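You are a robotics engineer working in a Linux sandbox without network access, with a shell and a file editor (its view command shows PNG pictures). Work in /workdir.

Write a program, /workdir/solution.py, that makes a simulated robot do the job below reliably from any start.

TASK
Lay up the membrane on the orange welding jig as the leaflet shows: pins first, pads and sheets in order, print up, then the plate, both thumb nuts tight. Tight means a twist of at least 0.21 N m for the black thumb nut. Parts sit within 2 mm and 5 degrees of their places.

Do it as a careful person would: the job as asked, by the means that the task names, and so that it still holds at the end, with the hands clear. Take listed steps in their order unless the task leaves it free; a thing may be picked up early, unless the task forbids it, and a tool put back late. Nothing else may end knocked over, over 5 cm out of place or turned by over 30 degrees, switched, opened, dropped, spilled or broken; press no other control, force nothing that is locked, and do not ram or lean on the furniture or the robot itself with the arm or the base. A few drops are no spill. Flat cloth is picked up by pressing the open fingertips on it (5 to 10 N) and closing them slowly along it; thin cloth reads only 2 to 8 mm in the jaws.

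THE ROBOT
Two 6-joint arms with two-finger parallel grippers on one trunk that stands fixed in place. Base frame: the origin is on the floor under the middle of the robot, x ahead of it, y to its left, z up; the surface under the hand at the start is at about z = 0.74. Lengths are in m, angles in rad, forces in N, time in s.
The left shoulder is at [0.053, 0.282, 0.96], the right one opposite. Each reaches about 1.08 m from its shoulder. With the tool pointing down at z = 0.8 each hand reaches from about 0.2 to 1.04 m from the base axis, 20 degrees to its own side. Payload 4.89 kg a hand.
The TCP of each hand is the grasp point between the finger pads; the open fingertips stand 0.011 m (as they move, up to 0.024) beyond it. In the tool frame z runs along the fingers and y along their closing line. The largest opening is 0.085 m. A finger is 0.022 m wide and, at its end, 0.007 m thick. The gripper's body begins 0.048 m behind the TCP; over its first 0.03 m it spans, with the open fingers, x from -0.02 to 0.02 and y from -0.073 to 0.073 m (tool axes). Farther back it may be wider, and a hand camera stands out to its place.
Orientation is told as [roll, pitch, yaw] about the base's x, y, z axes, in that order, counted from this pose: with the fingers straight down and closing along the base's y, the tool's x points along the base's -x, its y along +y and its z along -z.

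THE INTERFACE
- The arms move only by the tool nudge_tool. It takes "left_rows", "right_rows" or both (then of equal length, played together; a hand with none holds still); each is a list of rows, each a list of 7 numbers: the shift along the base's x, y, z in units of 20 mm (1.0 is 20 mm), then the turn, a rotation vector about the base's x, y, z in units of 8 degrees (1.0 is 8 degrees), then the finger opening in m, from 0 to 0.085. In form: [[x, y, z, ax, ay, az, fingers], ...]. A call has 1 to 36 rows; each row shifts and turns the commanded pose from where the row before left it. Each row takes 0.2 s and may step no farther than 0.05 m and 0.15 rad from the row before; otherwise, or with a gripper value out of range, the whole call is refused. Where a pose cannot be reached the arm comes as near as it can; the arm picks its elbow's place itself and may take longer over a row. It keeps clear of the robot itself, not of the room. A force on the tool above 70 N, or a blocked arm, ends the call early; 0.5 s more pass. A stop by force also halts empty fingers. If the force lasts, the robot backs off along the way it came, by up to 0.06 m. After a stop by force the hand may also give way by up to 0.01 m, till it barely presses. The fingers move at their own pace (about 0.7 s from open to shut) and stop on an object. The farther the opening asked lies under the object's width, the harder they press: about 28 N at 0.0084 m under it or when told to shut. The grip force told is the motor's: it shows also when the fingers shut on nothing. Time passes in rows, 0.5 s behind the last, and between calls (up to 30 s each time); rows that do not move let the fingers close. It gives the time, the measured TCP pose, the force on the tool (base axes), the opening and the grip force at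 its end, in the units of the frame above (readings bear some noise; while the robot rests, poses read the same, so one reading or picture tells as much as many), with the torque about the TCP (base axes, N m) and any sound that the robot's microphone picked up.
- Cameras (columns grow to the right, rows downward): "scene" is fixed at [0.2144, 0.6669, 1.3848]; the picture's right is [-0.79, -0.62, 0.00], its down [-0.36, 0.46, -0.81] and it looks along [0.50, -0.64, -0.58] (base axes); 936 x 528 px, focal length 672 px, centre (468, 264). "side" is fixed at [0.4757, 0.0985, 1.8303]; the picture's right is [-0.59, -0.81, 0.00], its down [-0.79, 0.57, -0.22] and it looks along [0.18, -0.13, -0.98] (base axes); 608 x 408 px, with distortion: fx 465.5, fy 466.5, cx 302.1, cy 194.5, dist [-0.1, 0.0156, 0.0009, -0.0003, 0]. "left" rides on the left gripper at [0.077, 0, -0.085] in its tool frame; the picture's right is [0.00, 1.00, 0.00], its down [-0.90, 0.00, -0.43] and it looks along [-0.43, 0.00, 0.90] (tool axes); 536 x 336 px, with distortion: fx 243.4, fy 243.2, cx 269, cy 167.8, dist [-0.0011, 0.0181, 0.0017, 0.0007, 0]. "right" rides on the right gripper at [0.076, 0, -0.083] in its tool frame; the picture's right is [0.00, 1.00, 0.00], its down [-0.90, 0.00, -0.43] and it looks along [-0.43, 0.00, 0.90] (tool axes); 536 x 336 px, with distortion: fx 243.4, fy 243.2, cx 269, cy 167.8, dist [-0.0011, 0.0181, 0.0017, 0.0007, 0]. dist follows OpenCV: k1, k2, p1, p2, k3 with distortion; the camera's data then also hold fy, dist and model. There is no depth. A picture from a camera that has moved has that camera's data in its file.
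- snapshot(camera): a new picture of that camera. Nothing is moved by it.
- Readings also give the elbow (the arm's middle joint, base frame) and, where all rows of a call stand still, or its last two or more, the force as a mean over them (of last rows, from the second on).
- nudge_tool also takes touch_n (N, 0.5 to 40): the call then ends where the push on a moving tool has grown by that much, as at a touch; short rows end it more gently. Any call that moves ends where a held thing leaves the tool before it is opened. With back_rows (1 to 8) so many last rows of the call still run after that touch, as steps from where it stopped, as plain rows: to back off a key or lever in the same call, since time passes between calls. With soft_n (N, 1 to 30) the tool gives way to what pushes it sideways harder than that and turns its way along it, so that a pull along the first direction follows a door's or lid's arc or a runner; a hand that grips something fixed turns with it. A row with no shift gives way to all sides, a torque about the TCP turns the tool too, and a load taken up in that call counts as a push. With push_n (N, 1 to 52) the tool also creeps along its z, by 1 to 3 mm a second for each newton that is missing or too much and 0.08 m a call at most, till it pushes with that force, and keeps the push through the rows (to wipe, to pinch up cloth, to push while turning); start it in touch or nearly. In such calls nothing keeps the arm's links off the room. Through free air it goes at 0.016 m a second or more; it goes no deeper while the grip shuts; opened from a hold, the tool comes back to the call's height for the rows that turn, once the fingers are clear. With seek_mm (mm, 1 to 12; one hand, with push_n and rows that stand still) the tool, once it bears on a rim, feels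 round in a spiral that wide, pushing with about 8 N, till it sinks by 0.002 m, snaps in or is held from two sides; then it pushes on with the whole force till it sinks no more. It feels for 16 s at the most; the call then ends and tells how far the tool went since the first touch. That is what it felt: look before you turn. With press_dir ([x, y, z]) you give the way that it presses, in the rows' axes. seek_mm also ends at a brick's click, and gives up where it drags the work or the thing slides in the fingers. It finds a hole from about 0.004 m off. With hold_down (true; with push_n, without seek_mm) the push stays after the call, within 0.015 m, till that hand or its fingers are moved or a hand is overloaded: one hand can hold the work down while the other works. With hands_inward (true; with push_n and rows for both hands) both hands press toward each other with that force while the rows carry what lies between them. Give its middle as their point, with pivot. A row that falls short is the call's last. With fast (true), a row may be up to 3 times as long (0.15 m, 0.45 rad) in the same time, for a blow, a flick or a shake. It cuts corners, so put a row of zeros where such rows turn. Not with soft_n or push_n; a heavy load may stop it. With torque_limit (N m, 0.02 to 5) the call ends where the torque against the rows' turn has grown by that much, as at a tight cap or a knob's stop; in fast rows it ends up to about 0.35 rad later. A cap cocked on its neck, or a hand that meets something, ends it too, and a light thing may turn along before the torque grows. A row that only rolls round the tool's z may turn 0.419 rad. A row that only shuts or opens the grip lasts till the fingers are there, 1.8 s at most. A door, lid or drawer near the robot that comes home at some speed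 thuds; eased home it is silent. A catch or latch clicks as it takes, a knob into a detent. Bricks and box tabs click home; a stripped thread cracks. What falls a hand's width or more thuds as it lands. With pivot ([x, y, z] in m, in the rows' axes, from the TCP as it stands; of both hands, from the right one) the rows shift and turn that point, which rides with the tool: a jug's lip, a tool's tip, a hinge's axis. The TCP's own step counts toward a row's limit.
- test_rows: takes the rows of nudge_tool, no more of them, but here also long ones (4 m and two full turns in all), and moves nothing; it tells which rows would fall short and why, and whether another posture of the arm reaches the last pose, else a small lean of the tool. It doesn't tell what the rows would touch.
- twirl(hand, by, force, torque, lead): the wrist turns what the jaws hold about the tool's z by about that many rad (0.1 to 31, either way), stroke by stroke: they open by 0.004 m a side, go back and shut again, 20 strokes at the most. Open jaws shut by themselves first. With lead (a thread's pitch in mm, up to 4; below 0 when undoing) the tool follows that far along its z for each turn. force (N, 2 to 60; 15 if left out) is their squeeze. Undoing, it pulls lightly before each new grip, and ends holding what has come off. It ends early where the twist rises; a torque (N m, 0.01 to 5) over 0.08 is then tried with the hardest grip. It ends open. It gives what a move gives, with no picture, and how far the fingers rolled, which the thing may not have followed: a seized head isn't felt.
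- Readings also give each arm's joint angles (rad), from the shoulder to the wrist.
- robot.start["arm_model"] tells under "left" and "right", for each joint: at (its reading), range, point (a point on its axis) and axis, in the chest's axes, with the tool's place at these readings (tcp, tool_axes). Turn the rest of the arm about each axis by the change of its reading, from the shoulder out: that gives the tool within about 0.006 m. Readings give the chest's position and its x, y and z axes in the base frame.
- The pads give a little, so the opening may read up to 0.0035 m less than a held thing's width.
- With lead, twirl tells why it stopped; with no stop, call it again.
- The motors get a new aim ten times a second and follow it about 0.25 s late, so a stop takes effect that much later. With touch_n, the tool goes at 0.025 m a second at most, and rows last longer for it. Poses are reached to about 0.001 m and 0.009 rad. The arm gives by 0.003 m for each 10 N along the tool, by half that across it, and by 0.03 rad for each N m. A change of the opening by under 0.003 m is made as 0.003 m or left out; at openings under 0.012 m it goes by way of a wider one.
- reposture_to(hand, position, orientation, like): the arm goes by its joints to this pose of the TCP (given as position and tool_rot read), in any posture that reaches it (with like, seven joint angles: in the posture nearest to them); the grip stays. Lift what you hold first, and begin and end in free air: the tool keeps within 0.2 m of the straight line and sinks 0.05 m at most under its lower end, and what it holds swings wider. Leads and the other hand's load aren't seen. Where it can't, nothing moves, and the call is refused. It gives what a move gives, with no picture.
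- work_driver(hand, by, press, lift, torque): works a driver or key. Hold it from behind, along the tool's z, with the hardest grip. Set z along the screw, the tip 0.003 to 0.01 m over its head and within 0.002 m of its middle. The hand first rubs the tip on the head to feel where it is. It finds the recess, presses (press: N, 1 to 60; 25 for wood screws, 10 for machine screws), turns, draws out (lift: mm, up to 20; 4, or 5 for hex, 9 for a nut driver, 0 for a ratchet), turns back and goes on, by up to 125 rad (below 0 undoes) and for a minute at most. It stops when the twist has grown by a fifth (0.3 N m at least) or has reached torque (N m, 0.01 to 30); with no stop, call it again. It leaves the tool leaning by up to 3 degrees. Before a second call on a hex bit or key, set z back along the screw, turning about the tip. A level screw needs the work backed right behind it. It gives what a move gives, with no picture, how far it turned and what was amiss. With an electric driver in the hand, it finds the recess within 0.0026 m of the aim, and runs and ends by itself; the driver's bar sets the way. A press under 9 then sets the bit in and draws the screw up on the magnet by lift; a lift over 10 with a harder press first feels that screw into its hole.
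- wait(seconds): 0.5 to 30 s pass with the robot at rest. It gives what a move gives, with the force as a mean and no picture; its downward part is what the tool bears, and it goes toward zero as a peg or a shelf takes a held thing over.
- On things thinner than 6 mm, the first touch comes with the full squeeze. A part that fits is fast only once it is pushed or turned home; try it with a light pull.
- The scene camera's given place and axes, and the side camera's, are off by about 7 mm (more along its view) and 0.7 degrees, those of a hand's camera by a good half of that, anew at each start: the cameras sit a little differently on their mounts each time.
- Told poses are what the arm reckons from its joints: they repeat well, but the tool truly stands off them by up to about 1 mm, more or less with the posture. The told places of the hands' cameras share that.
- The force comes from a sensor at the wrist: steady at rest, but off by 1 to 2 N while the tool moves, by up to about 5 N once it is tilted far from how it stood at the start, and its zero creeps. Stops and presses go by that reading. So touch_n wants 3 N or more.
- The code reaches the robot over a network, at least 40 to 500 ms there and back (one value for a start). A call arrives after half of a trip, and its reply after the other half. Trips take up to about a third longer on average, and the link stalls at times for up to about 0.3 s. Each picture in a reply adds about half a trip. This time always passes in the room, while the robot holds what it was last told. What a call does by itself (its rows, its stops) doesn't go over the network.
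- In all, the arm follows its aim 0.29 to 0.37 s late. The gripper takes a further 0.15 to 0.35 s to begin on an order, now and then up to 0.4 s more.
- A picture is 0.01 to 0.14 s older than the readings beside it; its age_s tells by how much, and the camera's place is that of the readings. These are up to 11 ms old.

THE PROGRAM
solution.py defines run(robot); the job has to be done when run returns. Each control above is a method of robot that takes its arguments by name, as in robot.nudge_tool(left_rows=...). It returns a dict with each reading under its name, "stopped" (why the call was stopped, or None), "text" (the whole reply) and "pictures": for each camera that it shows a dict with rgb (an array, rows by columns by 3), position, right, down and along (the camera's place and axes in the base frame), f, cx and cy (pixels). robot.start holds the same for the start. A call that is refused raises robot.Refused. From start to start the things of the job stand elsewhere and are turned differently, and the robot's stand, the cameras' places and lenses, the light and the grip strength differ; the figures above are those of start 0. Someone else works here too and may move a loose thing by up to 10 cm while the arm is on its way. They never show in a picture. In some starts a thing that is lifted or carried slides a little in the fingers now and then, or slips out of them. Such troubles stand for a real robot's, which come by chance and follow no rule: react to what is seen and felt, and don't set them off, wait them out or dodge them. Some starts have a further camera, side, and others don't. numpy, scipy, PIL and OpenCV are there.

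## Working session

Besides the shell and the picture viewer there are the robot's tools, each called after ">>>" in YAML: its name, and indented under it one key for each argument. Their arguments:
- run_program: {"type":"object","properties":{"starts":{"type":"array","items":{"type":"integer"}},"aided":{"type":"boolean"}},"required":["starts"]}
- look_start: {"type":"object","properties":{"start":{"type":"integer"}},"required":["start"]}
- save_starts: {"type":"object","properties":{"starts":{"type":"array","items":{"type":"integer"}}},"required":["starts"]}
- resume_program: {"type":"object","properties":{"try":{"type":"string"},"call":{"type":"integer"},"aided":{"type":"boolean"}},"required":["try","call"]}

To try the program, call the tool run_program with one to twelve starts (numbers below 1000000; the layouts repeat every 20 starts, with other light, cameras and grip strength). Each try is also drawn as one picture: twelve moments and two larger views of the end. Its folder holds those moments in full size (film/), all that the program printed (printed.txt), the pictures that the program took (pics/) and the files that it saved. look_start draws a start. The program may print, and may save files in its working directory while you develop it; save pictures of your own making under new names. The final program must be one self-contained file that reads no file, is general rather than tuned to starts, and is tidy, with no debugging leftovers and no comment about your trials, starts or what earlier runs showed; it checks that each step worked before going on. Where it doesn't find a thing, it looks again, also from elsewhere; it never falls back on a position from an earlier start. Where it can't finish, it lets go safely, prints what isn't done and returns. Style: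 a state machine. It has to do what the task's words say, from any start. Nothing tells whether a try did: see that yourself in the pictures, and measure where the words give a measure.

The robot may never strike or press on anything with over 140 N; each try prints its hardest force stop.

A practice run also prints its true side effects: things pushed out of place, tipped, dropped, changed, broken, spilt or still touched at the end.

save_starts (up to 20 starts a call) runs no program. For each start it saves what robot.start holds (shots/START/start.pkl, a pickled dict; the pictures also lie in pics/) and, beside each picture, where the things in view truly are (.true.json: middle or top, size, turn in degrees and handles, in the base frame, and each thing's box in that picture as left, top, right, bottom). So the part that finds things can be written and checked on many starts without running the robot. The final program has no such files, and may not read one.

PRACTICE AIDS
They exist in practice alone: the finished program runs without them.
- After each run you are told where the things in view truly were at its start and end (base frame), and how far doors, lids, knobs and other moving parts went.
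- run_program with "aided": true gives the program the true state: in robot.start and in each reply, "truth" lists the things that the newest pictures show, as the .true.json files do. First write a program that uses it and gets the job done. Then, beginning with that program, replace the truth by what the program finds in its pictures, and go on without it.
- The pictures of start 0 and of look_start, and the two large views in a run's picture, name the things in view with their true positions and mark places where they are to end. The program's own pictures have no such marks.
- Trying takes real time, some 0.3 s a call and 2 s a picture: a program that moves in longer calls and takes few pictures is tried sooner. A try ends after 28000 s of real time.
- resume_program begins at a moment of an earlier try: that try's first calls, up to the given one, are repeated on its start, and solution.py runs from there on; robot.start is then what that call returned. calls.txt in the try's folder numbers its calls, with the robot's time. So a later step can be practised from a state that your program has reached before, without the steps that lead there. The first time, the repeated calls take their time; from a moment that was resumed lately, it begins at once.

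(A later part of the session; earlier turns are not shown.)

```bash
cd /workdir && cat dev/src/g_plan.py
```

```text
# ---------------------------------------------------------------- planning a grip

@dataclass
class Hold:
    """How a kind of part is held."""
    room: tuple         # by how much the jaws are wider than the part as they come, the roomiest first
    squeeze: float      # by how much they are asked to be narrower than it
    contact: float      # height of the contact over its underside
    depths: tuple       # how far the fingertips go under the contact, when straight and when leaning


HOLDS = {'pin': Hold((0.014, 0.006), 0.006, 0.019, (0.004, 0.008)),
         'nut': Hold((0.015, 0.008), 0.006, 0.012, (0.007, 0.010)),
         'plate': Hold((0.014, 0.008), 0.010, 0.006, (0.004, 0.0045))}
SHEET_HOLD = Hold((0.014, 0.008), 0.004, 0.0, (0.008, 0.008))
LEAST_DEPTH = 0.0036        # the fingertips are chamfered
LEANS = (0.0, 0.2, 0.35, 0.5, 0.65, 0.8, 0.95)
YAWS = degrees(0, 360, 10)


@dataclass(eq=False)
class Plan:
    part: Box
    grip: Pose = None       # the tool in the part's frame
    width: float = None     # of the part between the jaws
    cost: float = 0.0
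    rest: float = None      # the tilt at which the part is set down on the bench, unless it goes onto the jig
    pressing: bool = False  # whether the fingertips have to press on what the part lies on
    arm: Arm = None
    opening: float = None
    start: Pose = None      # of the part
    goal: Pose = None
    held: Pose = None       # the grip as last seen

    @property
    def hold(self):
        return HOLDS.get(self.part.kind, SHEET_HOLD)

    @property
    def tool(self):
        """The tool's pose as it takes the part."""
        return self.start * self.grip

    @property
    def way(self):
        """From where the fingers come."""
        return self.part.pose.R[:, 2] if self.part.kind in LAYERS else UP


def pinch(width, depth, lean):
    """A tool that shuts along x on the origin, its fingertips this much lower. Its camera is toward y, and uppermost."""
    R = turn((lean, 0, 0)) @ tool_axes(-np.pi / 2)
    slope = max(np.tan(lean), 1e-6)
    chord = (-depth * slope, min(depth / slope, FINGER_WIDTH / np.cos(lean) - depth * slope))
    lowest_corner = np.array([0, -np.mean(chord), -depth])
    return Pose(lowest_corner + FINGER_WIDTH / 2 * R[:, 0] - fingertip(width) * R[:, 2], R)


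def pinches(hold, width):
    """Each pinch that may hold a part, with its lean and how much worse it is than the best."""
    for lean in LEANS:
        full = hold.depths[1 if lean else 0]
        for depth in {max(share * full, LEAST_DEPTH) for share in (1, 0.7, 0.45)}:
            yield pinch(width, depth, lean), lean, 2 * lean + 1.5 * (1 - depth / full)


def layer_grips(part):
    """A layer is taken by its long edges, best with most of it in view of the camera."""
    plan = Plan(part, width=part.size[0])
    heavy = part.kind == 'plate'
    offsets = np.linspace(-0.06, 0.06, 7) if heavy else np.r_[np.arange(-0.111, 0.11, 0.011), 0.114]
    for end, offset in product((0, np.pi), offsets):
        frame = Pose.flat(0, 0, plan.hold.contact, end) * Pose((0, offset, 0))
        cost = 30 * abs(offset) if heavy else 10 * abs(offset - 0.021) + 1000 * max(abs(offset) - 0.05, 0) ** 2
        for tool, _, penalty in pinches(plan.hold, plan.width):
            yield replace(plan, grip=frame * tool, cost=cost + penalty)
        if part.kind == 'pad':
            yield replace(plan, grip=frame * pinch(plan.width, -0.0012, 0.0), cost=cost + 4, pressing=True)


def round_grips(part, on_bench):
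    """A pin or nut goes onto the jig only from a straight grip; else it is set down, and righted step by step."""
    plan, tilt = Plan(part), part.pose.tilt
    if part.kind == 'nut':
        rests = [rest for rest in (0.0, np.pi / 2, np.pi) if -0.5 < tilt - rest < 2.0]
    else:
        rests = [0.0] if tilt < 0.6 else [0.0, np.pi / 2] if on_bench else [np.pi / 2]
    manners = [(part.size[0], plan.hold.contact, end, rests) for end in (0, np.pi)[:1 if part.upright else 2]]
    if part.kind == 'pin' and tilt > 1.2:       # between its two ends
        manners += [(part.size[2], part.size[2] / 2, end, [np.pi / 2]) for end in (np.pi / 2, -np.pi / 2)]
    for width, height, end, rests in manners:
        frame = Pose(height * UP).tipped(0 if part.upright else -tilt) * Pose.flat(0, 0, 0, end)
        for tool, lean, penalty in pinches(plan.hold, width):
            if part.upright and not lean:
                yield replace(plan, grip=frame * tool, width=width, cost=penalty)
            for rest, side in product(rests, (0.0,) if lean else (0.0, -0.007, 0.007)):
                cost = 10 + 6 * rest + penalty + 100 * abs(side) + (width != part.size[0])
                yield replace(plan, grip=frame * tool.shifted((0, side, 0)), width=width, cost=cost, rest=rest)


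def starts(part):
    """The poses that a part may be taken to have, each with a penalty: the jaws turn it into line as they shut."""
    if part.kind == 'plate':
        return [(part.pose.nudged((0, 0, abs(cant) * part.size[0] / 2, 0, cant, 0)), 12 * abs(cant))
                for cant in (0.0, -0.04, 0.04, -0.07, 0.07)]
    if part.kind in LAYERS:
        return [(part.pose, 0.0)]
    tilt = 0.0 if part.upright else part.pose.tilt
    skews = (0.0, -0.3, 0.3, -0.6, 0.6, -0.9, 0.9) if tilt > 0.6 else (0.0,)
    hinges = [(yaw, 0.0) for yaw in YAWS] if np.sin(tilt) < 0.1 else [(part.pose.hinge + a, 12 * abs(a)) for a in skews]
    return [(Box.about(part.kind, Pose.flat(*part.middle, hinge).tipped(tilt)).pose, cost) for hinge, cost in hinges]


class Planner:
    """Chooses the arm, the grip and the goal for a part."""

    def __init__(self, bench):
        self.bench = bench
        self.failures = set()   # plans that did not work in this step

    def aloft(self, tool, load=None):
        """The pose, raised until the hand and its load (a Box in the tool's frame, which may sag) are clear."""
        points = hand_solids(tool, 0.02).reshape(-1, 3)
        if load is not None:
            points = np.vstack([points, tool(load.corners()) - 0.08 * load.size[1] * UP])
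        return tool.shifted(max(self.bench.ceiling() - points[:, 2].min(), 0) * UP)

    def cost(self, arm, tool, openings, boxes, way=UP):
        """How awkward it is to come down to a pose and to have these openings there; infinite if it cannot be done."""
        if not arm.reaches(tool):
            return np.inf
        solids = np.vstack([hand_solids(tool, opening) for opening in openings])
        over_bench = solids[..., 2].min() - self.bench.height
        if over_bench < 0.0005 or not arm.reaches(tool.shifted(max(STUD_SIZE[2] + 0.025 - over_bench, 0) * UP)):
            return np.inf
        solids = np.vstack([solids, *(hand_solids(tool, openings[0]) + rise * way for rise in (0.02, 0.05))])
        room = gaps(solids, tool.R, boxes) if boxes else np.ones(1)
        if room.min() < 0.0005:
            return np.inf
        wanted = np.array([0.03 if box.kind in ('leaflet', 'wall') else 0.01 for box in boxes])
        spare, _, roll = arm.posture(tool)
        return np.sum(np.maximum(1 - room / wanted, 0) ** 2) + 0.03 * roll ** 2 + 0.3 * max(1 - spare / 0.08, 0)

    def goals(self, plan):
        """Where the part may go: its free places on the jig, or spots on the bench."""
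        part = plan.part
        if plan.rest is None:
            yaws = [0.0] if part.kind in LAYERS else YAWS
            return [plan.arm.jig * Pose.flat(*seat, yaw) for seat in self.bench.seats(part.kind) for yaw in yaws]
        resting = Box.about(part.kind, Pose().tipped(plan.rest))
        part_low = resting.hull()[:, 2].min()
        hand_low = hand_solids(resting.pose * plan.grip, plan.width)[..., 2].min() - 0.001
        low = np.clip(hand_low, part_low - 0.007, part_low)
        yaws = (0.0, np.pi) if plan.rest == np.pi / 2 else YAWS[::3]
        return [Pose.flat(*spot - low * UP, yaw) * resting.pose for spot in self.bench.spots(part) for yaw in yaws]

    def with_start(self, plan):
        """The plan with the least awkward way to take the part."""
        boxes, hull = self.bench.near(plan.part.middle, plan.part), plan.part.hull()
        options = []
        for (start, penalty), (rank, room) in product(starts(plan.part), enumerate(plan.hold.room)):
            tool = start * plan.grip
            opening = round(2 * abs((hull - tool.p) @ tool.R[:, 1]).max() + room, 3)
            penalty += 0.3 * rank + sum(0.5 * (failure.arm is plan.arm) + 3 * tool.near(failure.tool, 0.005, 0.12)
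                                        for failure in self.failures)
            cost = plan.cost + penalty + self.cost(plan.arm, tool, (opening, plan.width), boxes, plan.way)
            options.append(replace(plan, start=start, opening=opening, cost=cost))
        return min(options, key=lambda option: option.cost)

    def with_goal(self, plan):
        """The plan with the least awkward goal."""
        stack = [part for part in self.bench.parts if part.placed and part.kind in LAYERS]
        boxes = self.bench.near(self.bench.jig.p, plan.part, *stack)
        options = [replace(plan, cost=np.inf)]
        for goal in self.goals(plan):
            cost = self.cost(plan.arm, goal * plan.grip, (plan.width + plan.hold.room[-1], plan.width), boxes)
            options.append(replace(plan, goal=goal, cost=plan.cost + cost + 3 * np.linalg.norm(goal.p - plan.start.p)))
        return min(options, key=lambda option: option.cost)

    def plan(self, part, arms):
        """The best plan for one of these arms; its cost is infinite if there is none."""
        on_bench = part.hull()[:, 2].min() < self.bench.height + 0.002 and abs(part.pose.tilt - np.pi / 2) < 0.05
        grips = layer_grips(part) if part.kind in LAYERS else round_grips(part, on_bench)
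        best = Plan(part, cost=np.inf)
        for grip, arm in product(sorted(grips, key=lambda grip: grip.cost), arms):
            if grip.cost < best.cost:
                plan = self.with_start(replace(grip, arm=arm))
                if plan.cost < best.cost:
                    best = min(best, self.with_goal(plan), key=lambda option: option.cost)
        return best
```

```bash
cd /workdir && cat dev/src/h_job.py
```

```text
# ---------------------------------------------------------------- the job

# Where a hand looks from, for the left hand: its place relative to the jig and its yaw or pitch.
CALIBRATION_LOOKS = (((0, 0, 0.135), 0.0), ((0, -0.07, 0.125), np.pi / 2), ((0, 0, 0.16), -0.8),
                     ((0, 0.07, 0.125), -np.pi / 2), ((0, 0.10, 0.095), -np.pi / 2))
SURVEY_LOOKS = (((-0.15, 0.09, 0.20), 0.0), ((0.0, 0.09, 0.20), 0.0), ((0.14, 0.09, 0.19), 0.0),
                ((0.22, 0.30, 0.20), -0.3), ((0.14, 0.30, 0.19), 0.0), ((0.0, 0.30, 0.20), 0.0),
                ((-0.15, 0.30, 0.20), 0.0))
SURVEY_SHIFTS = ((0, 0, 0), (0.03, -0.07, -0.02), (-0.06, 0.05, -0.02))
SEARCH_LOOKS = ((0.07, 0.05), (-0.02, 0.05), (-0.11, 0.05), (-0.11, -0.05), (-0.02, -0.05), (0.07, -0.05))
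GATE = 0.25                 # how far along the jig's axis a layer is still clear of the studs
THREAD_PITCH_MM, TIGHT_TORQUE = 1.25, 0.30
MOST_TRIES = 16             # in one step of the leaflet


class Job:
    """The state machine. Each state is a method that returns the next state, or None at the end."""

    def __init__(self, robot):
        self.link = Link(robot)
        self.arms = [Arm(self.link, 'left'), Arm(self.link, 'right')]
        self.bench = self.planner = self.plan = None
        self.step = 0           # how many steps of the leaflet are done
        self.tries = self.surveys = 0
        self.holding = False
        self.focus = None       # the place to look at if there is trouble
        self.failed = None      # the state that had trouble last

    def run(self):
        state = self.find_jig
        while state:
            try:
                state = state()
            except (Trouble, ValueError, cv2.error) as trouble:
                print(f'{state.__name__}: {trouble}')
                self.tries += 1
                self.failed = state
                state = None if state == self.finish else self.finish if state == self.recover else self.recover
        if self.step < len(LEAFLET):
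            print('Not done:', ', '.join(LEAFLET[self.step:]))

    # ------------------------------------------------------------ getting about

    def load(self, arm):
        """What the arm holds, as a Box in its tool's frame."""
        if self.holding and arm is self.plan.arm:
            return Box(self.plan.part.kind, self.plan.held.inverse())
        return None

    def aloft(self, arm, tool):
        return self.planner.aloft(tool, self.load(arm))

    def travel(self, arm, goal, opening=None):
        """Rise over the things on the bench, go round the leaflet if need be, and end at goal."""
        ends = [self.aloft(arm, pose) for pose in (arm.aim, goal)]
        tall = self.bench.of_kind('leaflet') + self.bench.of_kind('wall')
        load = self.load(arm)

        def room(pose):
            solids = [*hand_solids(pose, WIDE_OPEN), *([pose(load.corners())] if load else [])]
            return gaps(np.array(solids), pose.R, tall).min() if tall else 1.0

        wanted = min(0.02, *(room(pose) - 0.002 for pose in ends))
        for back in (0.0, 0.08, 0.16, 0.24):
            way = [ends[0], *(pose.shifted((-back, 0, 0)) for pose in ends), ends[1]]
            if all(room(pose) > wanted for pose in arm.path(way, 0.02)):
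                break
        else:
            raise Trouble('there is no way past the leaflet')
        if opening is not None and ends[0].p[2] > arm.aim.p[2] + 0.002:
            arm.go(ends[0])
        arm.go(*way, goal, opening=opening, step=0.025 if load else 0.045)

    def park(self, arm):
        goal = Pose((0.46, 0.47 * arm.side + self.bench.jig.p[1] / 2, self.bench.height + 0.24), tool_axes(0))
        if np.linalg.norm(arm.pose.p - goal.p) > 0.02:
            self.travel(arm, goal)

    def use(self, arm):
        """Make room for this arm."""
        for other in self.arms:
            if other is not arm:
                self.park(other)

    def nearest_arm(self, point):
        return min(self.arms, key=lambda arm: abs(arm.pose.p[1] - point[1]))

    def looks(self, arm, poses, at=None):
        """Views from as many of these poses as the arm gets to; it leans about a point to reach far ones."""
        self.use(arm)
        views = []
        for pose in poses:
            pose = self.aloft(arm, arm.leaning_out(pose, pose.p if at is None else at))
            if self.planner.cost(arm, pose, (WIDE_OPEN,), self.bench.boxes()) < np.inf:
                self.travel(arm, pose, WIDE_OPEN)
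                views.append(arm.look())
        return views

    def feel(self, arm, point, force=4.0, reach=0.004):
        """How much higher than a point the end of a shut finger meets something."""
        axes = tool_axes(np.copysign(np.pi / 2, split_axes(arm.aim.R)[0]))
        touch = Pose(point + fingertip(0.0) * UP + 0.004 * axes[:, 1], axes)
        self.travel(arm, touch.shifted((reach + 0.025) * UP), 0.0)
        higher = arm.lower(touch.p[2] - reach, force) - reach
        arm.go(self.aloft(arm, arm.aim))
        return higher

    # ------------------------------------------------------------ states: getting to know the bench

    def find_jig(self):
        views = []
        for x, y, z, pitch in ((0.56, 0.22, 0.28, 0.0), (0.60, 0.18, 0.34, -0.3), (0.50, 0.30, 0.34, -0.15)):
            for arm in self.arms:
                arm.go(Pose((x, y * arm.side, BENCH + z), tool_axes(0, (0, pitch))), opening=WIDE_OPEN)
                views.append(arm.look())
            jig = find_jig(views, ((0.65, 0), (0.4, 0.5)), BENCH)
            if jig:
                self.bench = Bench(jig)
                self.planner = Planner(self.bench)
                return self.calibrate
        raise Trouble('the jig is not in sight')

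    def calibrate(self):
        """Each arm feels the height of the jig's bed, and fits the jig and its camera's mounting."""
        rough = self.bench.jig
        for arm in self.arms:
            arm.mounting = np.zeros(6)
            views = self.looks(arm, [Pose(rough.p + np.multiply(place, (1, arm.side, 1)), tool_axes(yaw * arm.side))
                                     for place, yaw in CALIBRATION_LOOKS])
            higher = self.feel(arm, rough(BED_SIZE[2] * UP), reach=0.015)
            fit = fit_jig(views, rough.shifted(higher * UP))
            if abs(higher) > 0.013 or fit.share < 0.7:
                raise Trouble(f'the {arm.name} arm cannot make out the jig')
            arm.jig, arm.mounting = fit.pose, fit.mounting
        left, right = (arm.jig for arm in self.arms)
        self.bench = Bench(Pose((left.p + right.p) / 2, left.R))
        self.planner = Planner(self.bench)
        return self.survey

    def survey(self):
        """Both hands look over the whole bench, each time from other places."""
        origin = self.bench.jig.p
        shift = SURVEY_SHIFTS[self.surveys % len(SURVEY_SHIFTS)]
        self.surveys += 1
        views = []
        for arm in sorted(self.arms, key=lambda arm: abs(arm.pose.p[1] - origin[1])):
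            views += self.looks(arm, [Pose(origin + np.add(place, shift) * (1, arm.side, 1), tool_axes(0, (0, pitch)))
                                      for place, pitch in SURVEY_LOOKS])
        self.bench.update(views, self.bench.whole, LEAFLET[self.step])
        return self.choose

    def search(self):
        """Look round the place of the last trouble."""
        kind, (x, y, _) = LEAFLET[self.step], self.focus
        spin = Pose.flat(x, y, self.bench.height + 0.15, 0.25 * (self.tries % 3 - 1))
        views = self.looks(self.nearest_arm(self.focus), [spin * Pose((*place, 0), FINGERS_DOWN) for place in SEARCH_LOOKS])
        self.bench.update(views, ((x, y), (0.25 if kind in LAYERS else 0.14,) * 2), kind)
        return self.survey if self.bench.missing(kind) else self.choose

    # ------------------------------------------------------------ states: taking a part

    def choose(self):
        """Take a part that the next step calls for: one that has strayed, else the handiest."""
        if self.step == len(LEAFLET) or self.tries > MOST_TRIES:
            return self.finish
        self.tries += 1
        kind = LEAFLET[self.step]
        parts = sorted(self.bench.of_kind(kind), key=self.bench.undisturbed)
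        self.focus = parts[0].middle if parts else None
        seat = self.bench.seat_under(parts[0]) if parts and kind != 'nut' else None
        check = self.check_pin if kind == 'pin' else self.check_layer
        if seat is not None and self.failed != check:
            arm = self.nearest_arm(self.focus)
            self.use(arm)
            self.plan = Plan(parts[0], arm=arm, goal=arm.jig * Pose(seat))
            return check
        plans = [self.planner.plan(part, self.arms) for part in parts]
        self.plan = min(plans, key=lambda plan: plan.cost + 100 * self.bench.undisturbed(plan.part), default=None)
        if not plans or self.plan.cost == np.inf:
            raise Trouble(f'no {kind} can be gripped' if parts else f'no {kind} is in sight')
        return self.inspect

    def inspect(self):
        """Look at the part from close by, and plan the grip anew on what is seen."""
        arm, part = self.plan.arm, self.plan.part
        self.focus = part.middle
        poses = [self.plan.tool.nudged((x, y, -0.075, 0, 0, 0)) for x, y in ((-0.05, 0.03), (-0.01, -0.04), (0, 0))]
        if not self.bench.confirm(self.looks(arm, poses, part.middle), part):
            raise Trouble(f'the {part.kind} is not where it seemed to be')
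        self.plan = self.planner.plan(part, [arm])
        return self.pick if self.plan.cost < np.inf else self.choose

    def pick(self):
        plan = self.plan
        arm, part, way, tool = plan.arm, plan.part, plan.way, plan.tool
        rise = (part.hull() @ way).max() + 0.006 - (hand_solids(tool, plan.width) @ way).min()
        above = tool.shifted(rise * way)
        self.travel(arm, self.aloft(arm, above), plan.opening)
        arm.go(above)
        arm.settle(above)
        if arm.advance(-rise * way, 5.0) > 0.0015:
            raise Trouble(f'the fingers met something on their way to the {part.kind}')
        if plan.pressing:
            arm.move(rest=5, push_n=3)
            arm.move(opening=plan.width - plan.hold.squeeze, rest=6, push_n=3)
        arm.jaws(plan.width - plan.hold.squeeze)
        self.holding, plan.held = True, plan.grip
        self.check_hold()
        seat = self.bench.seat_under(part) if part.kind == 'nut' else None
        if seat is not None:
            plan.goal = arm.jig * Pose(seat)
            return self.tighten
        if plan.rest is not None:
            return self.set_down
        return {'pin': self.insert_pin, 'nut': self.start_nut}.get(part.kind, self.carry_layer)

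    def grips_part(self):
        return abs(self.plan.arm.width - self.plan.width) < 0.002

    def check_hold(self):
        if not self.grips_part():
            raise Trouble(f'the {self.plan.part.kind} is not in the jaws')

    def carry(self, tool):
        """Lift the part gently, and bring it over a pose of the tool."""
        arm = self.plan.arm
        arm.go(self.aloft(arm, arm.aim), step=0.012)
        self.check_hold()
        self.travel(arm, self.aloft(arm, tool))

    def look_at_grip(self):
        """See how the part sits in the jaws; they hide a pin."""
        self.check_hold()
        plan = self.plan
        kind = plan.part.kind
        if kind != 'pin':
            view = plan.arm.look(0.075)
            if kind == 'nut':
                fit = fit_nut([view], view.tool * plan.held.inverse(), (0.0005, 0.002, 0.0003, 0, 0, 0))
            else:
                fit = fit_held_layer(view, kind, plan.held)
            if fit.share > 0.45:
                plan.held = fit.pose.inverse() * view.tool

    def held_pose(self):
        """The pose of the part in the jaws, in the jig's frame."""
        arm = self.plan.arm
        return arm.jig.inverse() * arm.pose * self.plan.held.inverse()

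    def let_go(self, pose):
        """Open the jaws and rise; the part is then reckoned to be at this pose."""
        plan = self.plan
        self.holding, plan.part.pose, self.focus = False, pose, pose.p
        plan.arm.jaws(plan.width + plan.hold.room[-1])
        plan.arm.go(self.aloft(plan.arm, plan.arm.aim), step=0.015)

    def set_down(self):
        """Put the part where it can be gripped anew."""
        plan = self.plan
        tool = plan.goal * plan.grip
        self.carry(tool)
        plan.arm.go(tool.shifted(0.015 * UP))
        plan.arm.lower(tool.p[2] - 0.002, 3.5)
        self.check_hold()
        self.let_go(plan.goal)
        return self.choose

    # ------------------------------------------------------------ states: fitting a part

    def tool_for(self, pose):
        """The tool's pose that puts the part in the jaws at a pose in the jig's frame."""
        plan = self.plan
        tool = plan.arm.jig * pose * plan.held
        if self.planner.cost(plan.arm, tool, (plan.width,), self.bench.boxes(plan.part)) == np.inf:
            raise Trouble(f'the {plan.part.kind} sits too crookedly in the jaws')
        return tool

    def align(self, height):
        """Hold the part over its place with its underside at this height, going by what the camera sees."""
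        plan = self.plan
        goal = plan.arm.jig.inverse() * plan.goal
        goal.p[2] = height
        for _ in range(4):
            self.look_at_grip()
            miss = goal.inverse() * self.held_pose()
            if np.hypot(*miss.p[:2]) + abs(miss.yaw) * plan.part.size[1] / 2 < 0.0008 and miss.near(Pose(), 0.002, 0.025):
                return
            tool = self.tool_for(goal)
            plan.arm.go(tool)
            plan.arm.settle(tool)

    def sink(self, height, touch, slack):
        """Lower a pin or nut to a height on the jig, feeling round for the hole if it stops short by more than a slack."""
        arm = self.plan.arm
        arm.lower(arm.pose.p[2] + height - self.held_pose().p[2], touch)
        self.check_hold()
        if self.held_pose().p[2] > height + slack:
            arm.move(rest=3, push_n=10, seek_mm=4)
        if self.held_pose().p[2] > height + slack:
            raise Trouble(f'the {self.plan.part.kind} does not go home')

    def insert_pin(self):
        plan = self.plan
        self.carry(plan.goal * plan.grip)
        self.align(BED_SIZE[2] + 0.004)
        self.sink(PIN_SEAT - 0.002, 6.0, 0.006)
        self.let_go(plan.goal)
        return self.check_pin

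    def check_pin(self):
        if abs(self.feel(self.plan.arm, self.plan.goal(SIZES['pin'][2] * UP))) > 0.002:
            raise Trouble('the pin is not felt in its bushing')
        return self.next_step

    def carry_layer(self):
        """From a rack, a layer is kept low over the bars and then over the jig's axis, so that it cannot fall far."""
        plan = self.plan
        arm, start = plan.arm, self.held_pose()
        if plan.part.kind == 'plate' or abs(start.p[1]) < GATE - 0.02 or not start.near(Pose(start.p), 1, 0.2):
            self.carry(plan.goal * plan.grip)
            return self.lay_layer
        x, y, z = start.p + 0.03 * UP
        gate = np.copysign(GATE, y)
        way = (Pose((x, y, z), start.R), Pose((x, gate, z)), Pose((0, gate, z)))
        arm.go(*(arm.jig * pose * plan.held for pose in way), step=0.02)
        self.look_at_grip()
        arm.go(*(self.tool_for(Pose((0, y, STUD_SIZE[2] + 0.026))) for y in (gate, 0)), step=0.025)
        return self.lay_layer

    def lay_layer(self):
        """Lower the layer over the studs until the fingertips are just above the stack, and let it settle."""
        plan = self.plan
        arm = plan.arm
        for _ in range(4):
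            self.align(STUD_SIZE[2] + 0.005)
            above = arm.aim
            tips = hand_solids(arm.pose, plan.width)[..., 2].min()
            lowest = min(tips - 0.0015, arm.jig(self.held_pose().p)[2] + 0.001)
            arm.lower(arm.pose.p[2] + plan.goal.p[2] - lowest, 6.0)
            self.look_at_grip()
            if self.held_pose()([(*stud, 0) for stud in STUDS])[:, 2].max() < STUD_SIZE[2] - 0.006:
                self.let_go(plan.goal)
                return self.check_layer
            arm.go(above.shifted(0.01 * UP), step=0.012)
        raise Trouble(f'the {plan.part.kind} does not go over the studs')

    def check_layer(self):
        """See that the layer is uppermost, and feel that it lies flat; press it down where it does not."""
        arm, part, goal = self.plan.arm, self.plan.part, self.plan.goal
        top = goal.shifted(part.size[2] * UP)
        if part.kind != 'pad':
            over = Pose(goal.p + 0.09 * UP, tool_axes(np.copysign(np.pi / 2, split_axes(arm.aim.R)[0])))
            views = self.looks(arm, [over.nudged((0.035, 0, 0, 0, 0, 0))], goal.p)
            if not any(shows_on_top(view, part.kind, LEAFLET[self.step - 1], top) for view in views):
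                raise Trouble(f'the {part.kind} is not seen on the stack')
        for y in (0, -0.055, 0.055, 0, 0.055, -0.055, 0):
            higher = self.feel(arm, top((0, y, 0)), 8.0 if y else 4.0)
            if abs(higher) < 0.0013 and not y:
                return self.next_step
            if not -0.002 < higher < 0.012:
                break
        raise Trouble(f'the {part.kind} does not lie flat on the stack')

    def start_nut(self):
        self.carry(self.plan.goal * self.plan.grip)
        self.align(STUD_SIZE[2] + 0.004)
        self.sink(STUD_SIZE[2] - 0.009, 4.0, 0.007)
        return self.tighten

    def tighten(self):
        plan = self.plan
        self.holding, plan.part.pose, self.focus = False, plan.goal, plan.goal.p
        for _ in range(6):
            reply = plan.arm.call('twirl', hand=plan.arm.name, by=31, lead=THREAD_PITCH_MM, torque=TIGHT_TORQUE)
            if 'rose to the torque' in reply['text']:
                self.let_go(plan.goal)
                return self.check_nut
        raise Trouble('the nut does not get tight')

    def check_nut(self):
        if abs(self.feel(self.plan.arm, self.plan.goal((0, 0, SIZES['nut'][2])))) > 0.002:
            raise Trouble('the nut is not felt down on the plate')
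        return self.next_step

    def next_step(self):
        self.plan.part.pose, self.plan.part.placed = self.plan.goal, True
        print(f'Step {self.step + 1} is done: {self.plan.part.kind}')
        self.step += 1
        self.tries, self.failed, self.planner.failures = 0, None, set()
        return self.choose

    # ------------------------------------------------------------ states: trouble and the end

    def recover(self):
        """Free the hand, and find out anew where things are."""
        plan = self.plan
        if plan and plan.start:
            self.planner.failures.add(plan)
        if self.holding:
            plan.arm.jaws(plan.arm.opening)
            if self.grips_part():
                return self.release if self.failed == self.set_down else self.put_back
            self.bench.forget(plan.part)
            self.let_go(plan.arm.pose * plan.held.inverse())
        if self.tries > MOST_TRIES:
            return self.finish
        if not all(arm.jig for arm in self.arms):
            return self.calibrate if self.bench else self.find_jig
        return self.survey if self.focus is None or self.failed == self.search else self.search

    def put_back(self):
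        """A layer goes back to where it was, and a pin or nut to a free spot."""
        plan = self.plan
        aside = self.planner.with_goal(replace(plan, rest=0.0)) if plan.part.kind in PROFILES else None
        plan.goal = aside.goal if aside and aside.cost < np.inf else plan.start
        return self.set_down

    def release(self):
        """Put the part down on whatever is under it."""
        plan = self.plan
        arm = plan.arm
        arm.lower(arm.pose.p[2] + self.bench.height - arm.pose(self.load(arm).corners())[:, 2].min(), 3.5)
        self.bench.forget(plan.part)
        self.let_go(arm.pose * plan.held.inverse())
        return self.recover

    def finish(self):
        if self.bench:
            for arm in self.arms:
                self.park(arm)
        return None


def run(robot):
    Job(robot).run()
```

```bash
cd /workdir && cat dev/debug.py dev/inj1.py dev/build.sh dev/data.py tmp/ed.py tmp/lg; ls runs; ls tmp | tr '\n' ' '
```

```text
# ======== dev only
import pickle, traceback, time as _time
_LOG=open('log.txt','w'); _SH=[]; _ST={'state':'','truth':[],'job':None}; _VERBOSE=True; _DROP={'rate':0,'left':None,'rng':None,'n':0}
np.set_printoptions(precision=4,suppress=True,linewidth=200)
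def _log(*a): _print(*a,file=_LOG); _LOG.flush()
_print=print
_call=Link.call
def _inject(self,k):
    job=_ST['job']; key=[a for a in k if a.endswith('rows')]
    if not (job and job.holding and _DROP['left'] is not None and key) or 'seek_mm' in k or 'push_n' in k: return None
    rows=k[key[0]]; moving=[i for i,r in enumerate(rows) if np.abs(r[:6]).max()>1e-6]
    w=0.3 if 'touch_n' in k else 1.0
    if len(moving)*w<=_DROP['left']: _DROP['left']-=len(moving)*w; return None
    i=moving[int(_DROP['left']/w)]; _DROP['left']=None; o=rows[0][6]; wide=job.plan.width+0.008
    _call(self,'nudge_tool',**{key[0]:rows[:i+1]+[[0]*6+[o]]})
    _call(self,'nudge_tool',**{key[0]:[[0]*6+[wide]]*3})
    r=_call(self,'nudge_tool',**{key[0]:[[0]*6+[o]]*2}); r['stopped']='INJECTED DROP'; _DROP['n']+=1
    _log('!! INJECT',job.plan.part.kind,'at',job.held_pose().p.round(3)); return r
def _dcall(self,control,**k):
    r=(_inject(self,k) if control=='nudge_tool' else None) or _call(self,control,**k)
    if r.get('truth'): _ST['truth']=r['truth']
    if control!='snapshot':
        h='left' if 'left_rows' in k or k.get('hand')=='left' else 'right'
        extra=[l for l in r['text'].split('\n') if not l.startswith(('left_','right_','chest','time_s','truth')) and 'joints allow' not in l]
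        opts={a:b for a,b in k.items() if not a.endswith('rows')}
        if opts or extra or _VERBOSE: _log(f"   {r['time_s']:.0f} {h[0]} {control} n={len(k.get(h+'_rows',[]))} {opts} p={r[h+'_position']} rot={r[h+'_tool_rot']} F={r[h+'_wrist_force']} T={r[h+'_wrist_torque']} w={r[h+'_gripper_width']} {r[h+'_gripper_force']} {' | '.join(extra)[:330]}")
    else: _ST['pic']=r['pictures'][k['camera']]
    return r
Link.call=_dcall
_look=Arm.look
def _dlook(self,*a):
    v=_look(self,*a); p=dict(_ST['pic']); p['rgb']=cv2.imencode('.png',p['rgb'])[1]; job=_ST['job']
    held=job.plan.held if job.holding else None
    _SH.append(dict(pic=p,tag=_ST['state'],hand=self.name,tool=(v.tool.p,v.tool.R),w=v.opening,truth=self.link.reply.get('truth') or [],t=self.link.reply['time_s'],mount=self.mounting.copy(),step=job.step,held=held and (held.p,held.R),parts=job.bench and [(b.kind,b.pose.p,b.pose.R,b.placed) for b in job.bench.parts]))
    _log(f"   look #{len(_SH)-1}")
    return v
Arm.look=_dlook
def _near(kind,p):
    T=[t for t in _ST['truth'] if kind in t['name'] and (kind=='pin')==('register' in t['name'])]
    if not T: return ''
    t=min(T,key=lambda t:np.linalg.norm(p-t['centre'])); return f"truth {t['centre']} yaw {t['yaw']} tilt {t['tilt']} err {((p-t['centre'])*1000).round(1)}"
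def _part(p): return f"{p.kind} {p.middle.round(4)} tilt {np.degrees(p.pose.tilt):.0f} yaw {np.degrees(p.pose.yaw if p.kind in LAYERS else p.pose.hinge):.0f}"
def _desc(p):
    if p.grip is None: return f"{_part(p.part)} NO GRIP {_near(p.part.kind,p.part.middle)}"
    t=p.start*p.grip; g=p.goal*p.grip
    return f"{_part(p.part)} {p.arm.name} c{p.cost:.1f} o{p.opening:.3f}{' PRESS' if p.pressing else ''} g{(p.grip.p*1000).round()} ang{np.degrees(split_axes(t.R)).round()} -> {'seat' if p.rest is None else f'rest{p.rest:.1f}'} {p.goal.p.round(3)} ang{np.degrees(split_axes(g.R)).round()} {_near(p.part.kind,p.part.middle)}"
_refit=Bench.refit
def _drefit(self,views,part):
    a=_part(part); s=_refit(self,views,part); _ST['refit']=f"{a} -> {_part(part)} score {s:.2f}"; return s
Bench.refit=_drefit
_confirm=Bench.confirm
def _dconfirm(self,views,part):
    ok=_confirm(self,views,part)
    if not ok or _ST['state']=='inspect': _log('   confirm',ok,len(views),_ST['refit'],_near(part.kind,part.middle))
    return ok
Bench.confirm=_dconfirm
for _f in ('fit_held_layer','fit_nut'):
    def _w(f):
        def g(*a): _ST['fit']=r=f(*a); return r
        return g
    globals()[_f]=_w(globals()[_f])
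_lag=Job.look_at_grip
def _dlag(self):
    before=self.plan.held; _ST['fit']=None; _lag(self); s=_ST['fit']
    if s:
        d=before*self.plan.arm.pose.inverse()*s.pose
        _log(f"   inhand share {s.share:.2f} n {s.count} d {(d.p*1000).round(1)} rot {np.degrees(turn_vector(d.R)).round(2)} {_near(self.plan.part.kind,Box(self.plan.part.kind,s.pose).middle)}")
Job.look_at_grip=_dlag
_feel=Job.feel
def _dfeel(self,*a,**k):
    h=_feel(self,*a,**k); _log(f"   feel {_ST['state']} {LEAFLET[self.step]} {h*1000:.1f}"); return h
Job.feel=_dfeel
def _wrap(name):
    f=getattr(Job,name)
    def g(self):
        _ST['state']=name; _ST['job']=self; t=_time.process_time(); _log(f"== {self.link.reply['time_s']:.0f} step {self.step} {name}")
        try: r=f(self)
        except Trouble as e:
            _log('!! TROUBLE',name,e)
            if name=='choose': _log('   parts',[_part(p)+' '+_near(p.kind,p.middle) for p in self.bench.of_kind(LEAFLET[self.step])])
            raise
        except Exception: _log('!! EXC',traceback.format_exc()); raise
        if name=='pick' and _DROP['rate']:
            kind=self.plan.part.kind; rate=_DROP['rate'].get(kind,_DROP['rate'].get('sheet',0)) if self.tries<3 else 0
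            _DROP['left']=_DROP['rng'].uniform(0.5,{'pin':16,'nut':18,'plate':18}.get(kind,26)) if _DROP['rng'].random()<rate else None
        if name in('choose','inspect') and self.plan and r.__name__!='finish': _log('   plan',_desc(self.plan),f'cpu {_time.process_time()-t:.1f}')
        if name=='calibrate': _log('   cal',[(a.jig.p,round(np.degrees(a.jig.yaw),2),(a.mounting*1000).round(1)) for a in self.arms])
        if name in('survey','search'): _log('   parts',[_part(p) for p in self.bench.parts if not p.placed and (name=='survey' or not self.bench.undisturbed(p))],'missing',[k for k in SIZES if self.bench.missing(k)],f'cpu {_time.process_time()-t:.1f}')
        return r
    g.__name__=name; setattr(Job,name,g)
for _n in 'find_jig calibrate survey search choose inspect pick set_down insert_pin check_pin carry_layer lay_layer check_layer start_nut tighten check_nut next_step recover put_back release finish'.split(): _wrap(_n)
def print(*a,**k):
    if k or not str(a[0]).startswith('Step'): _print(f"[{_ST['job'].step}]",*(str(x)[:110] for x in a),**k)
def run(robot):
    job=Job(robot); _DROP['rng']=np.random.default_rng(int(robot.start['pictures']['scene']['rgb'].astype(int).sum())%100000)
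    try: job.run()
    finally:
        pickle.dump(dict(shots=_SH,jigs={a.name:(a.jig.p,a.jig.R) for a in job.arms if a.jig}),open('data.pkl','wb'))
        _print('steps',job.step,'t',round(job.link.reply['time_s']),'cpu',round(_time.process_time()),'injected',_DROP['n'])
_DROP['rate']={'pin':0.2,'nut':0.4,'plate':0.4,'pad':0.35,'sheet':0.4}
#!/bin/bash
# dev/build.sh [final | dev EXTRA.py ...]  -> solution.py
cd /workdir
cat dev/src/[a-h]_*.py > solution.py
if [ "$1" != final ]; then
cat dev/debug.py >> solution.py
shift; for f in "$@"; do cat $f >> solution.py; done
fi
python3 -m pyflakes solution.py 2>/dev/null || python3 -m py_compile solution.py
import sys,glob,pickle,importlib,numpy as np,cv2,subprocess
sys.path.insert(0,'/workdir/dev'); sys.path.insert(0,'/workdir/tmp')
subprocess.run('cat /workdir/dev/src/[a-h]_*.py > /workdir/tmp/sol.py',shell=True)
from sol import *
import sol
from mont import mont
np.set_printoptions(precision=4,suppress=True,linewidth=160)
def mkview(s,mount=None):
    p=dict(s['pic']); p['rgb']=cv2.imdecode(p['rgb'],1)
    v=View(p,Pose(*s['tool']),s['w'],np.zeros(6) if mount is None else mount); v.tag=s['tag']; v.hand=s['hand']; return v
def load(start):
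    d=pickle.load(open(glob.glob(f'/workdir/runs/0*_start{start}/data.pkl')[0],'rb'))
    V=[mkview(s) for s in d['shots']]
    T={}
    for s in d['shots']:
        for t in s['truth']:
            if not any(k[0]==t['name'] and np.hypot(k[1]-t['centre'][0],k[2]-t['centre'][1])<0.004 for k in T): T[(t['name'],*t['centre'])]=t
    return d['J'],V,list(T.values())
STARTS=[20,21,22,23,24,25,26,27,28,29,30,31,32,34,36,50]
def show(v):
    im=np.clip(v.rgb,0,255).astype(np.uint8).copy()
    cs,_=cv2.findContours((v.clear<0.5).astype(np.uint8),cv2.RETR_LIST,cv2.CHAIN_APPROX_SIMPLE)
    cv2.drawContours(im,cs,-1,(255,0,255),1); return im
import os
def jig_outline(eye):
    o=[sharp_edges(rectangle(0,0,0.012,0.11,0.29),eye,0.012),hole(rectangle(-0.040,0,0.012,0.0164,0.121))]
    o+=[hole(ring(x,y,0.0125,0.0037,10)) for x,y in SCREWS]
    return np.vstack(o)
def loadc(start):
    J,V,T=load(start); fn=f'/workdir/tmp/cal_{start}.pkl'
    if not os.path.exists(fn):
        C={}
        for h in ('left','right'):
            W=[v for v in V if v.hand==h and v.tag=='cal']; P=Pose(J)
            S=[(v,v.rgb[...,1]-v.rgb[...,0],jig_outline(P.inverse()(v.camera.p))) for v in W]
            f=fit_outline(S,P,(.01,.01,0,0,0,.05),(.004,)*3+(.01,)*3,reaches=(12,8,4,2,2))
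            C[h]=(f.mounting,f.pose.p,f.pose.R)
        pickle.dump(C,open(fn,'wb'))
    C=pickle.load(open(fn,'rb'))
    for v in V: v.remount(C[v.hand][0]); v.jig=Pose(*C[v.hand][1:])
    return J,V,T
def ortho(v,pose,x,y,res):
    X,Y=np.meshgrid(np.arange(x[1],x[0],-res),np.arange(y[1],y[0],-res),indexing='ij')
    px=v.project(pose(np.stack([X,Y,0*X],-1)))
    return v.sample(v.rgb,px),v.sample(v.clear,px)

def loadrun(run):
    d=pickle.load(open(glob.glob(f'/workdir/runs/{run}*/data.pkl')[0],'rb'))
    V=[]
    for s in d['shots']:
        v=mkview(s,s['mount']); v.truth=s['truth']; v.t=s['t']; v.step=s['step']; v.jig=Pose(*d['jigs'][s['hand']]) if s['hand'] in d['jigs'] else None; V.append(v)
    return V
def big(v,k=2,crop=None):
    im=np.clip(v.rgb,0,255).astype(np.uint8)
    im=cv2.resize(im,None,fx=k,fy=k,interpolation=cv2.INTER_CUBIC)
    return im
def draw(im,v,pts,k=2,c=(255,0,255)):
    for u in v.project(pts): cv2.circle(im,tuple(np.round(((u+0.5)*k-0.5)*16).astype(int)),12,c,-1,cv2.LINE_AA,4)
    return im
import glob
def sub(f,a,b,n=1):
    f=glob.glob(f'/workdir/dev/src/{f}_*.py')[0]
    s=open(f).read(); assert s.count(a)==n,(f,a,s.count(a)); open(f,'w').write(s.replace(a,b))
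def block(f,a,z,b):
    f=glob.glob(f'/workdir/dev/src/{f}_*.py')[0]
    s=open(f).read(); assert s.count(a)==1,(f,a,s.count(a)); i=s.index(a); j=s.index(z,i+1) if z else len(s); open(f,'w').write(s[:i]+b+s[j:])
#!/bin/bash
# tmp/lg RUN PATTERN BEFORE AFTER [n-th]
f=$(ls -d /workdir/runs/$1*|head -1)/log.txt
n=$(grep -n -- "$2" $f | sed -n "${5:-1}p" | cut -d: -f1)
sed -n "$((n-$3>0?n-$3:1)),$((n+$4))p" $f | sed 's/nudge_tool //; s/, /,/g; s/the commanded pose is now the measured one//' | cut -c1-${W:-250}
002_start11
003_start1
004_start1
005_start1
006_start5
007_start1
008_start1
009_start25
009_start28
009_start30
009_start36
010_start20
010_start21
010_start22
010_start23
010_start24
010_start26
010_start27
010_start29
010_start31
010_start32
010_start34
010_start50
011_start41
011_start47
011_start52
012_start41
013_start41
013_start47
013_start51
013_start52
013_start53
013_start54
013_start55
013_start57
014_start52
014_start53
014_start61
014_start67
014_start71
014_start72
014_start73
014_start74
015_start72
016_start81
016_start87
016_start88
016_start91
016_start92
016_start93
016_start94
016_start97
017_start3
018_start103
018_start105
018_start106
018_start108
018_start116
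018_start53
019_start104
019_start108
019_start110
019_start116
019_start121
019_start125
019_start126
019_start129
019_start132
019_start139
a.jpg a.png b.jpg b2_20.pkl b2_21.pkl b2_22.pkl b2_23.pkl b2_24.pkl b2_25.pkl b2_26.pkl b2_27.pkl b2_28.pkl b2_29.pkl b2_30.pkl b2_31.pkl b2_32.pkl b2_34.pkl b2_36.pkl b2_50.pkl bench_20.pkl bench_21.pkl bench_22.pkl bench_23.pkl bench_24.pkl bench_25.pkl bench_26.pkl bench_27.pkl bench_28.pkl bench_29.pkl bench_30.pkl bench_31.pkl bench_32.pkl bench_34.pkl bench_36.pkl bench_50.pkl bench_81.pkl bench_87.pkl bench_88.pkl bench_91.pkl bench_92.pkl bench_93.pkl bench_94.pkl bench_97.pkl cal1.npy cal_20.pkl cal_21.pkl cal_22.pkl cal_23.pkl cal_24.pkl cal_25.pkl cal_26.pkl cal_27.pkl cal_28.pkl cal_29.pkl cal_30.pkl cal_31.pkl cal_32.pkl cal_34.pkl cal_36.pkl cal_50.pkl drops.py e1.py e2.py ed.py gen.py layouts.py lg new.py o.png o1.txt o2.txt p1.out p1.py p2.py pin_groups.pkl py scenes0.jpg scenes1.jpg scenes2.jpg scenes3.jpg sol.py t0.py u1.py u2.py u3.py u4.py u5.py u6.py u7.py u8.py u9.py v1.py v10.py v11.py v12.py v13.py v14.py v15.py v16.py v17.py v18.py v19.py v2.py v3.py v4.py v5.py v6.py v7.py v8.py v9.py w1.py w2.py 
```

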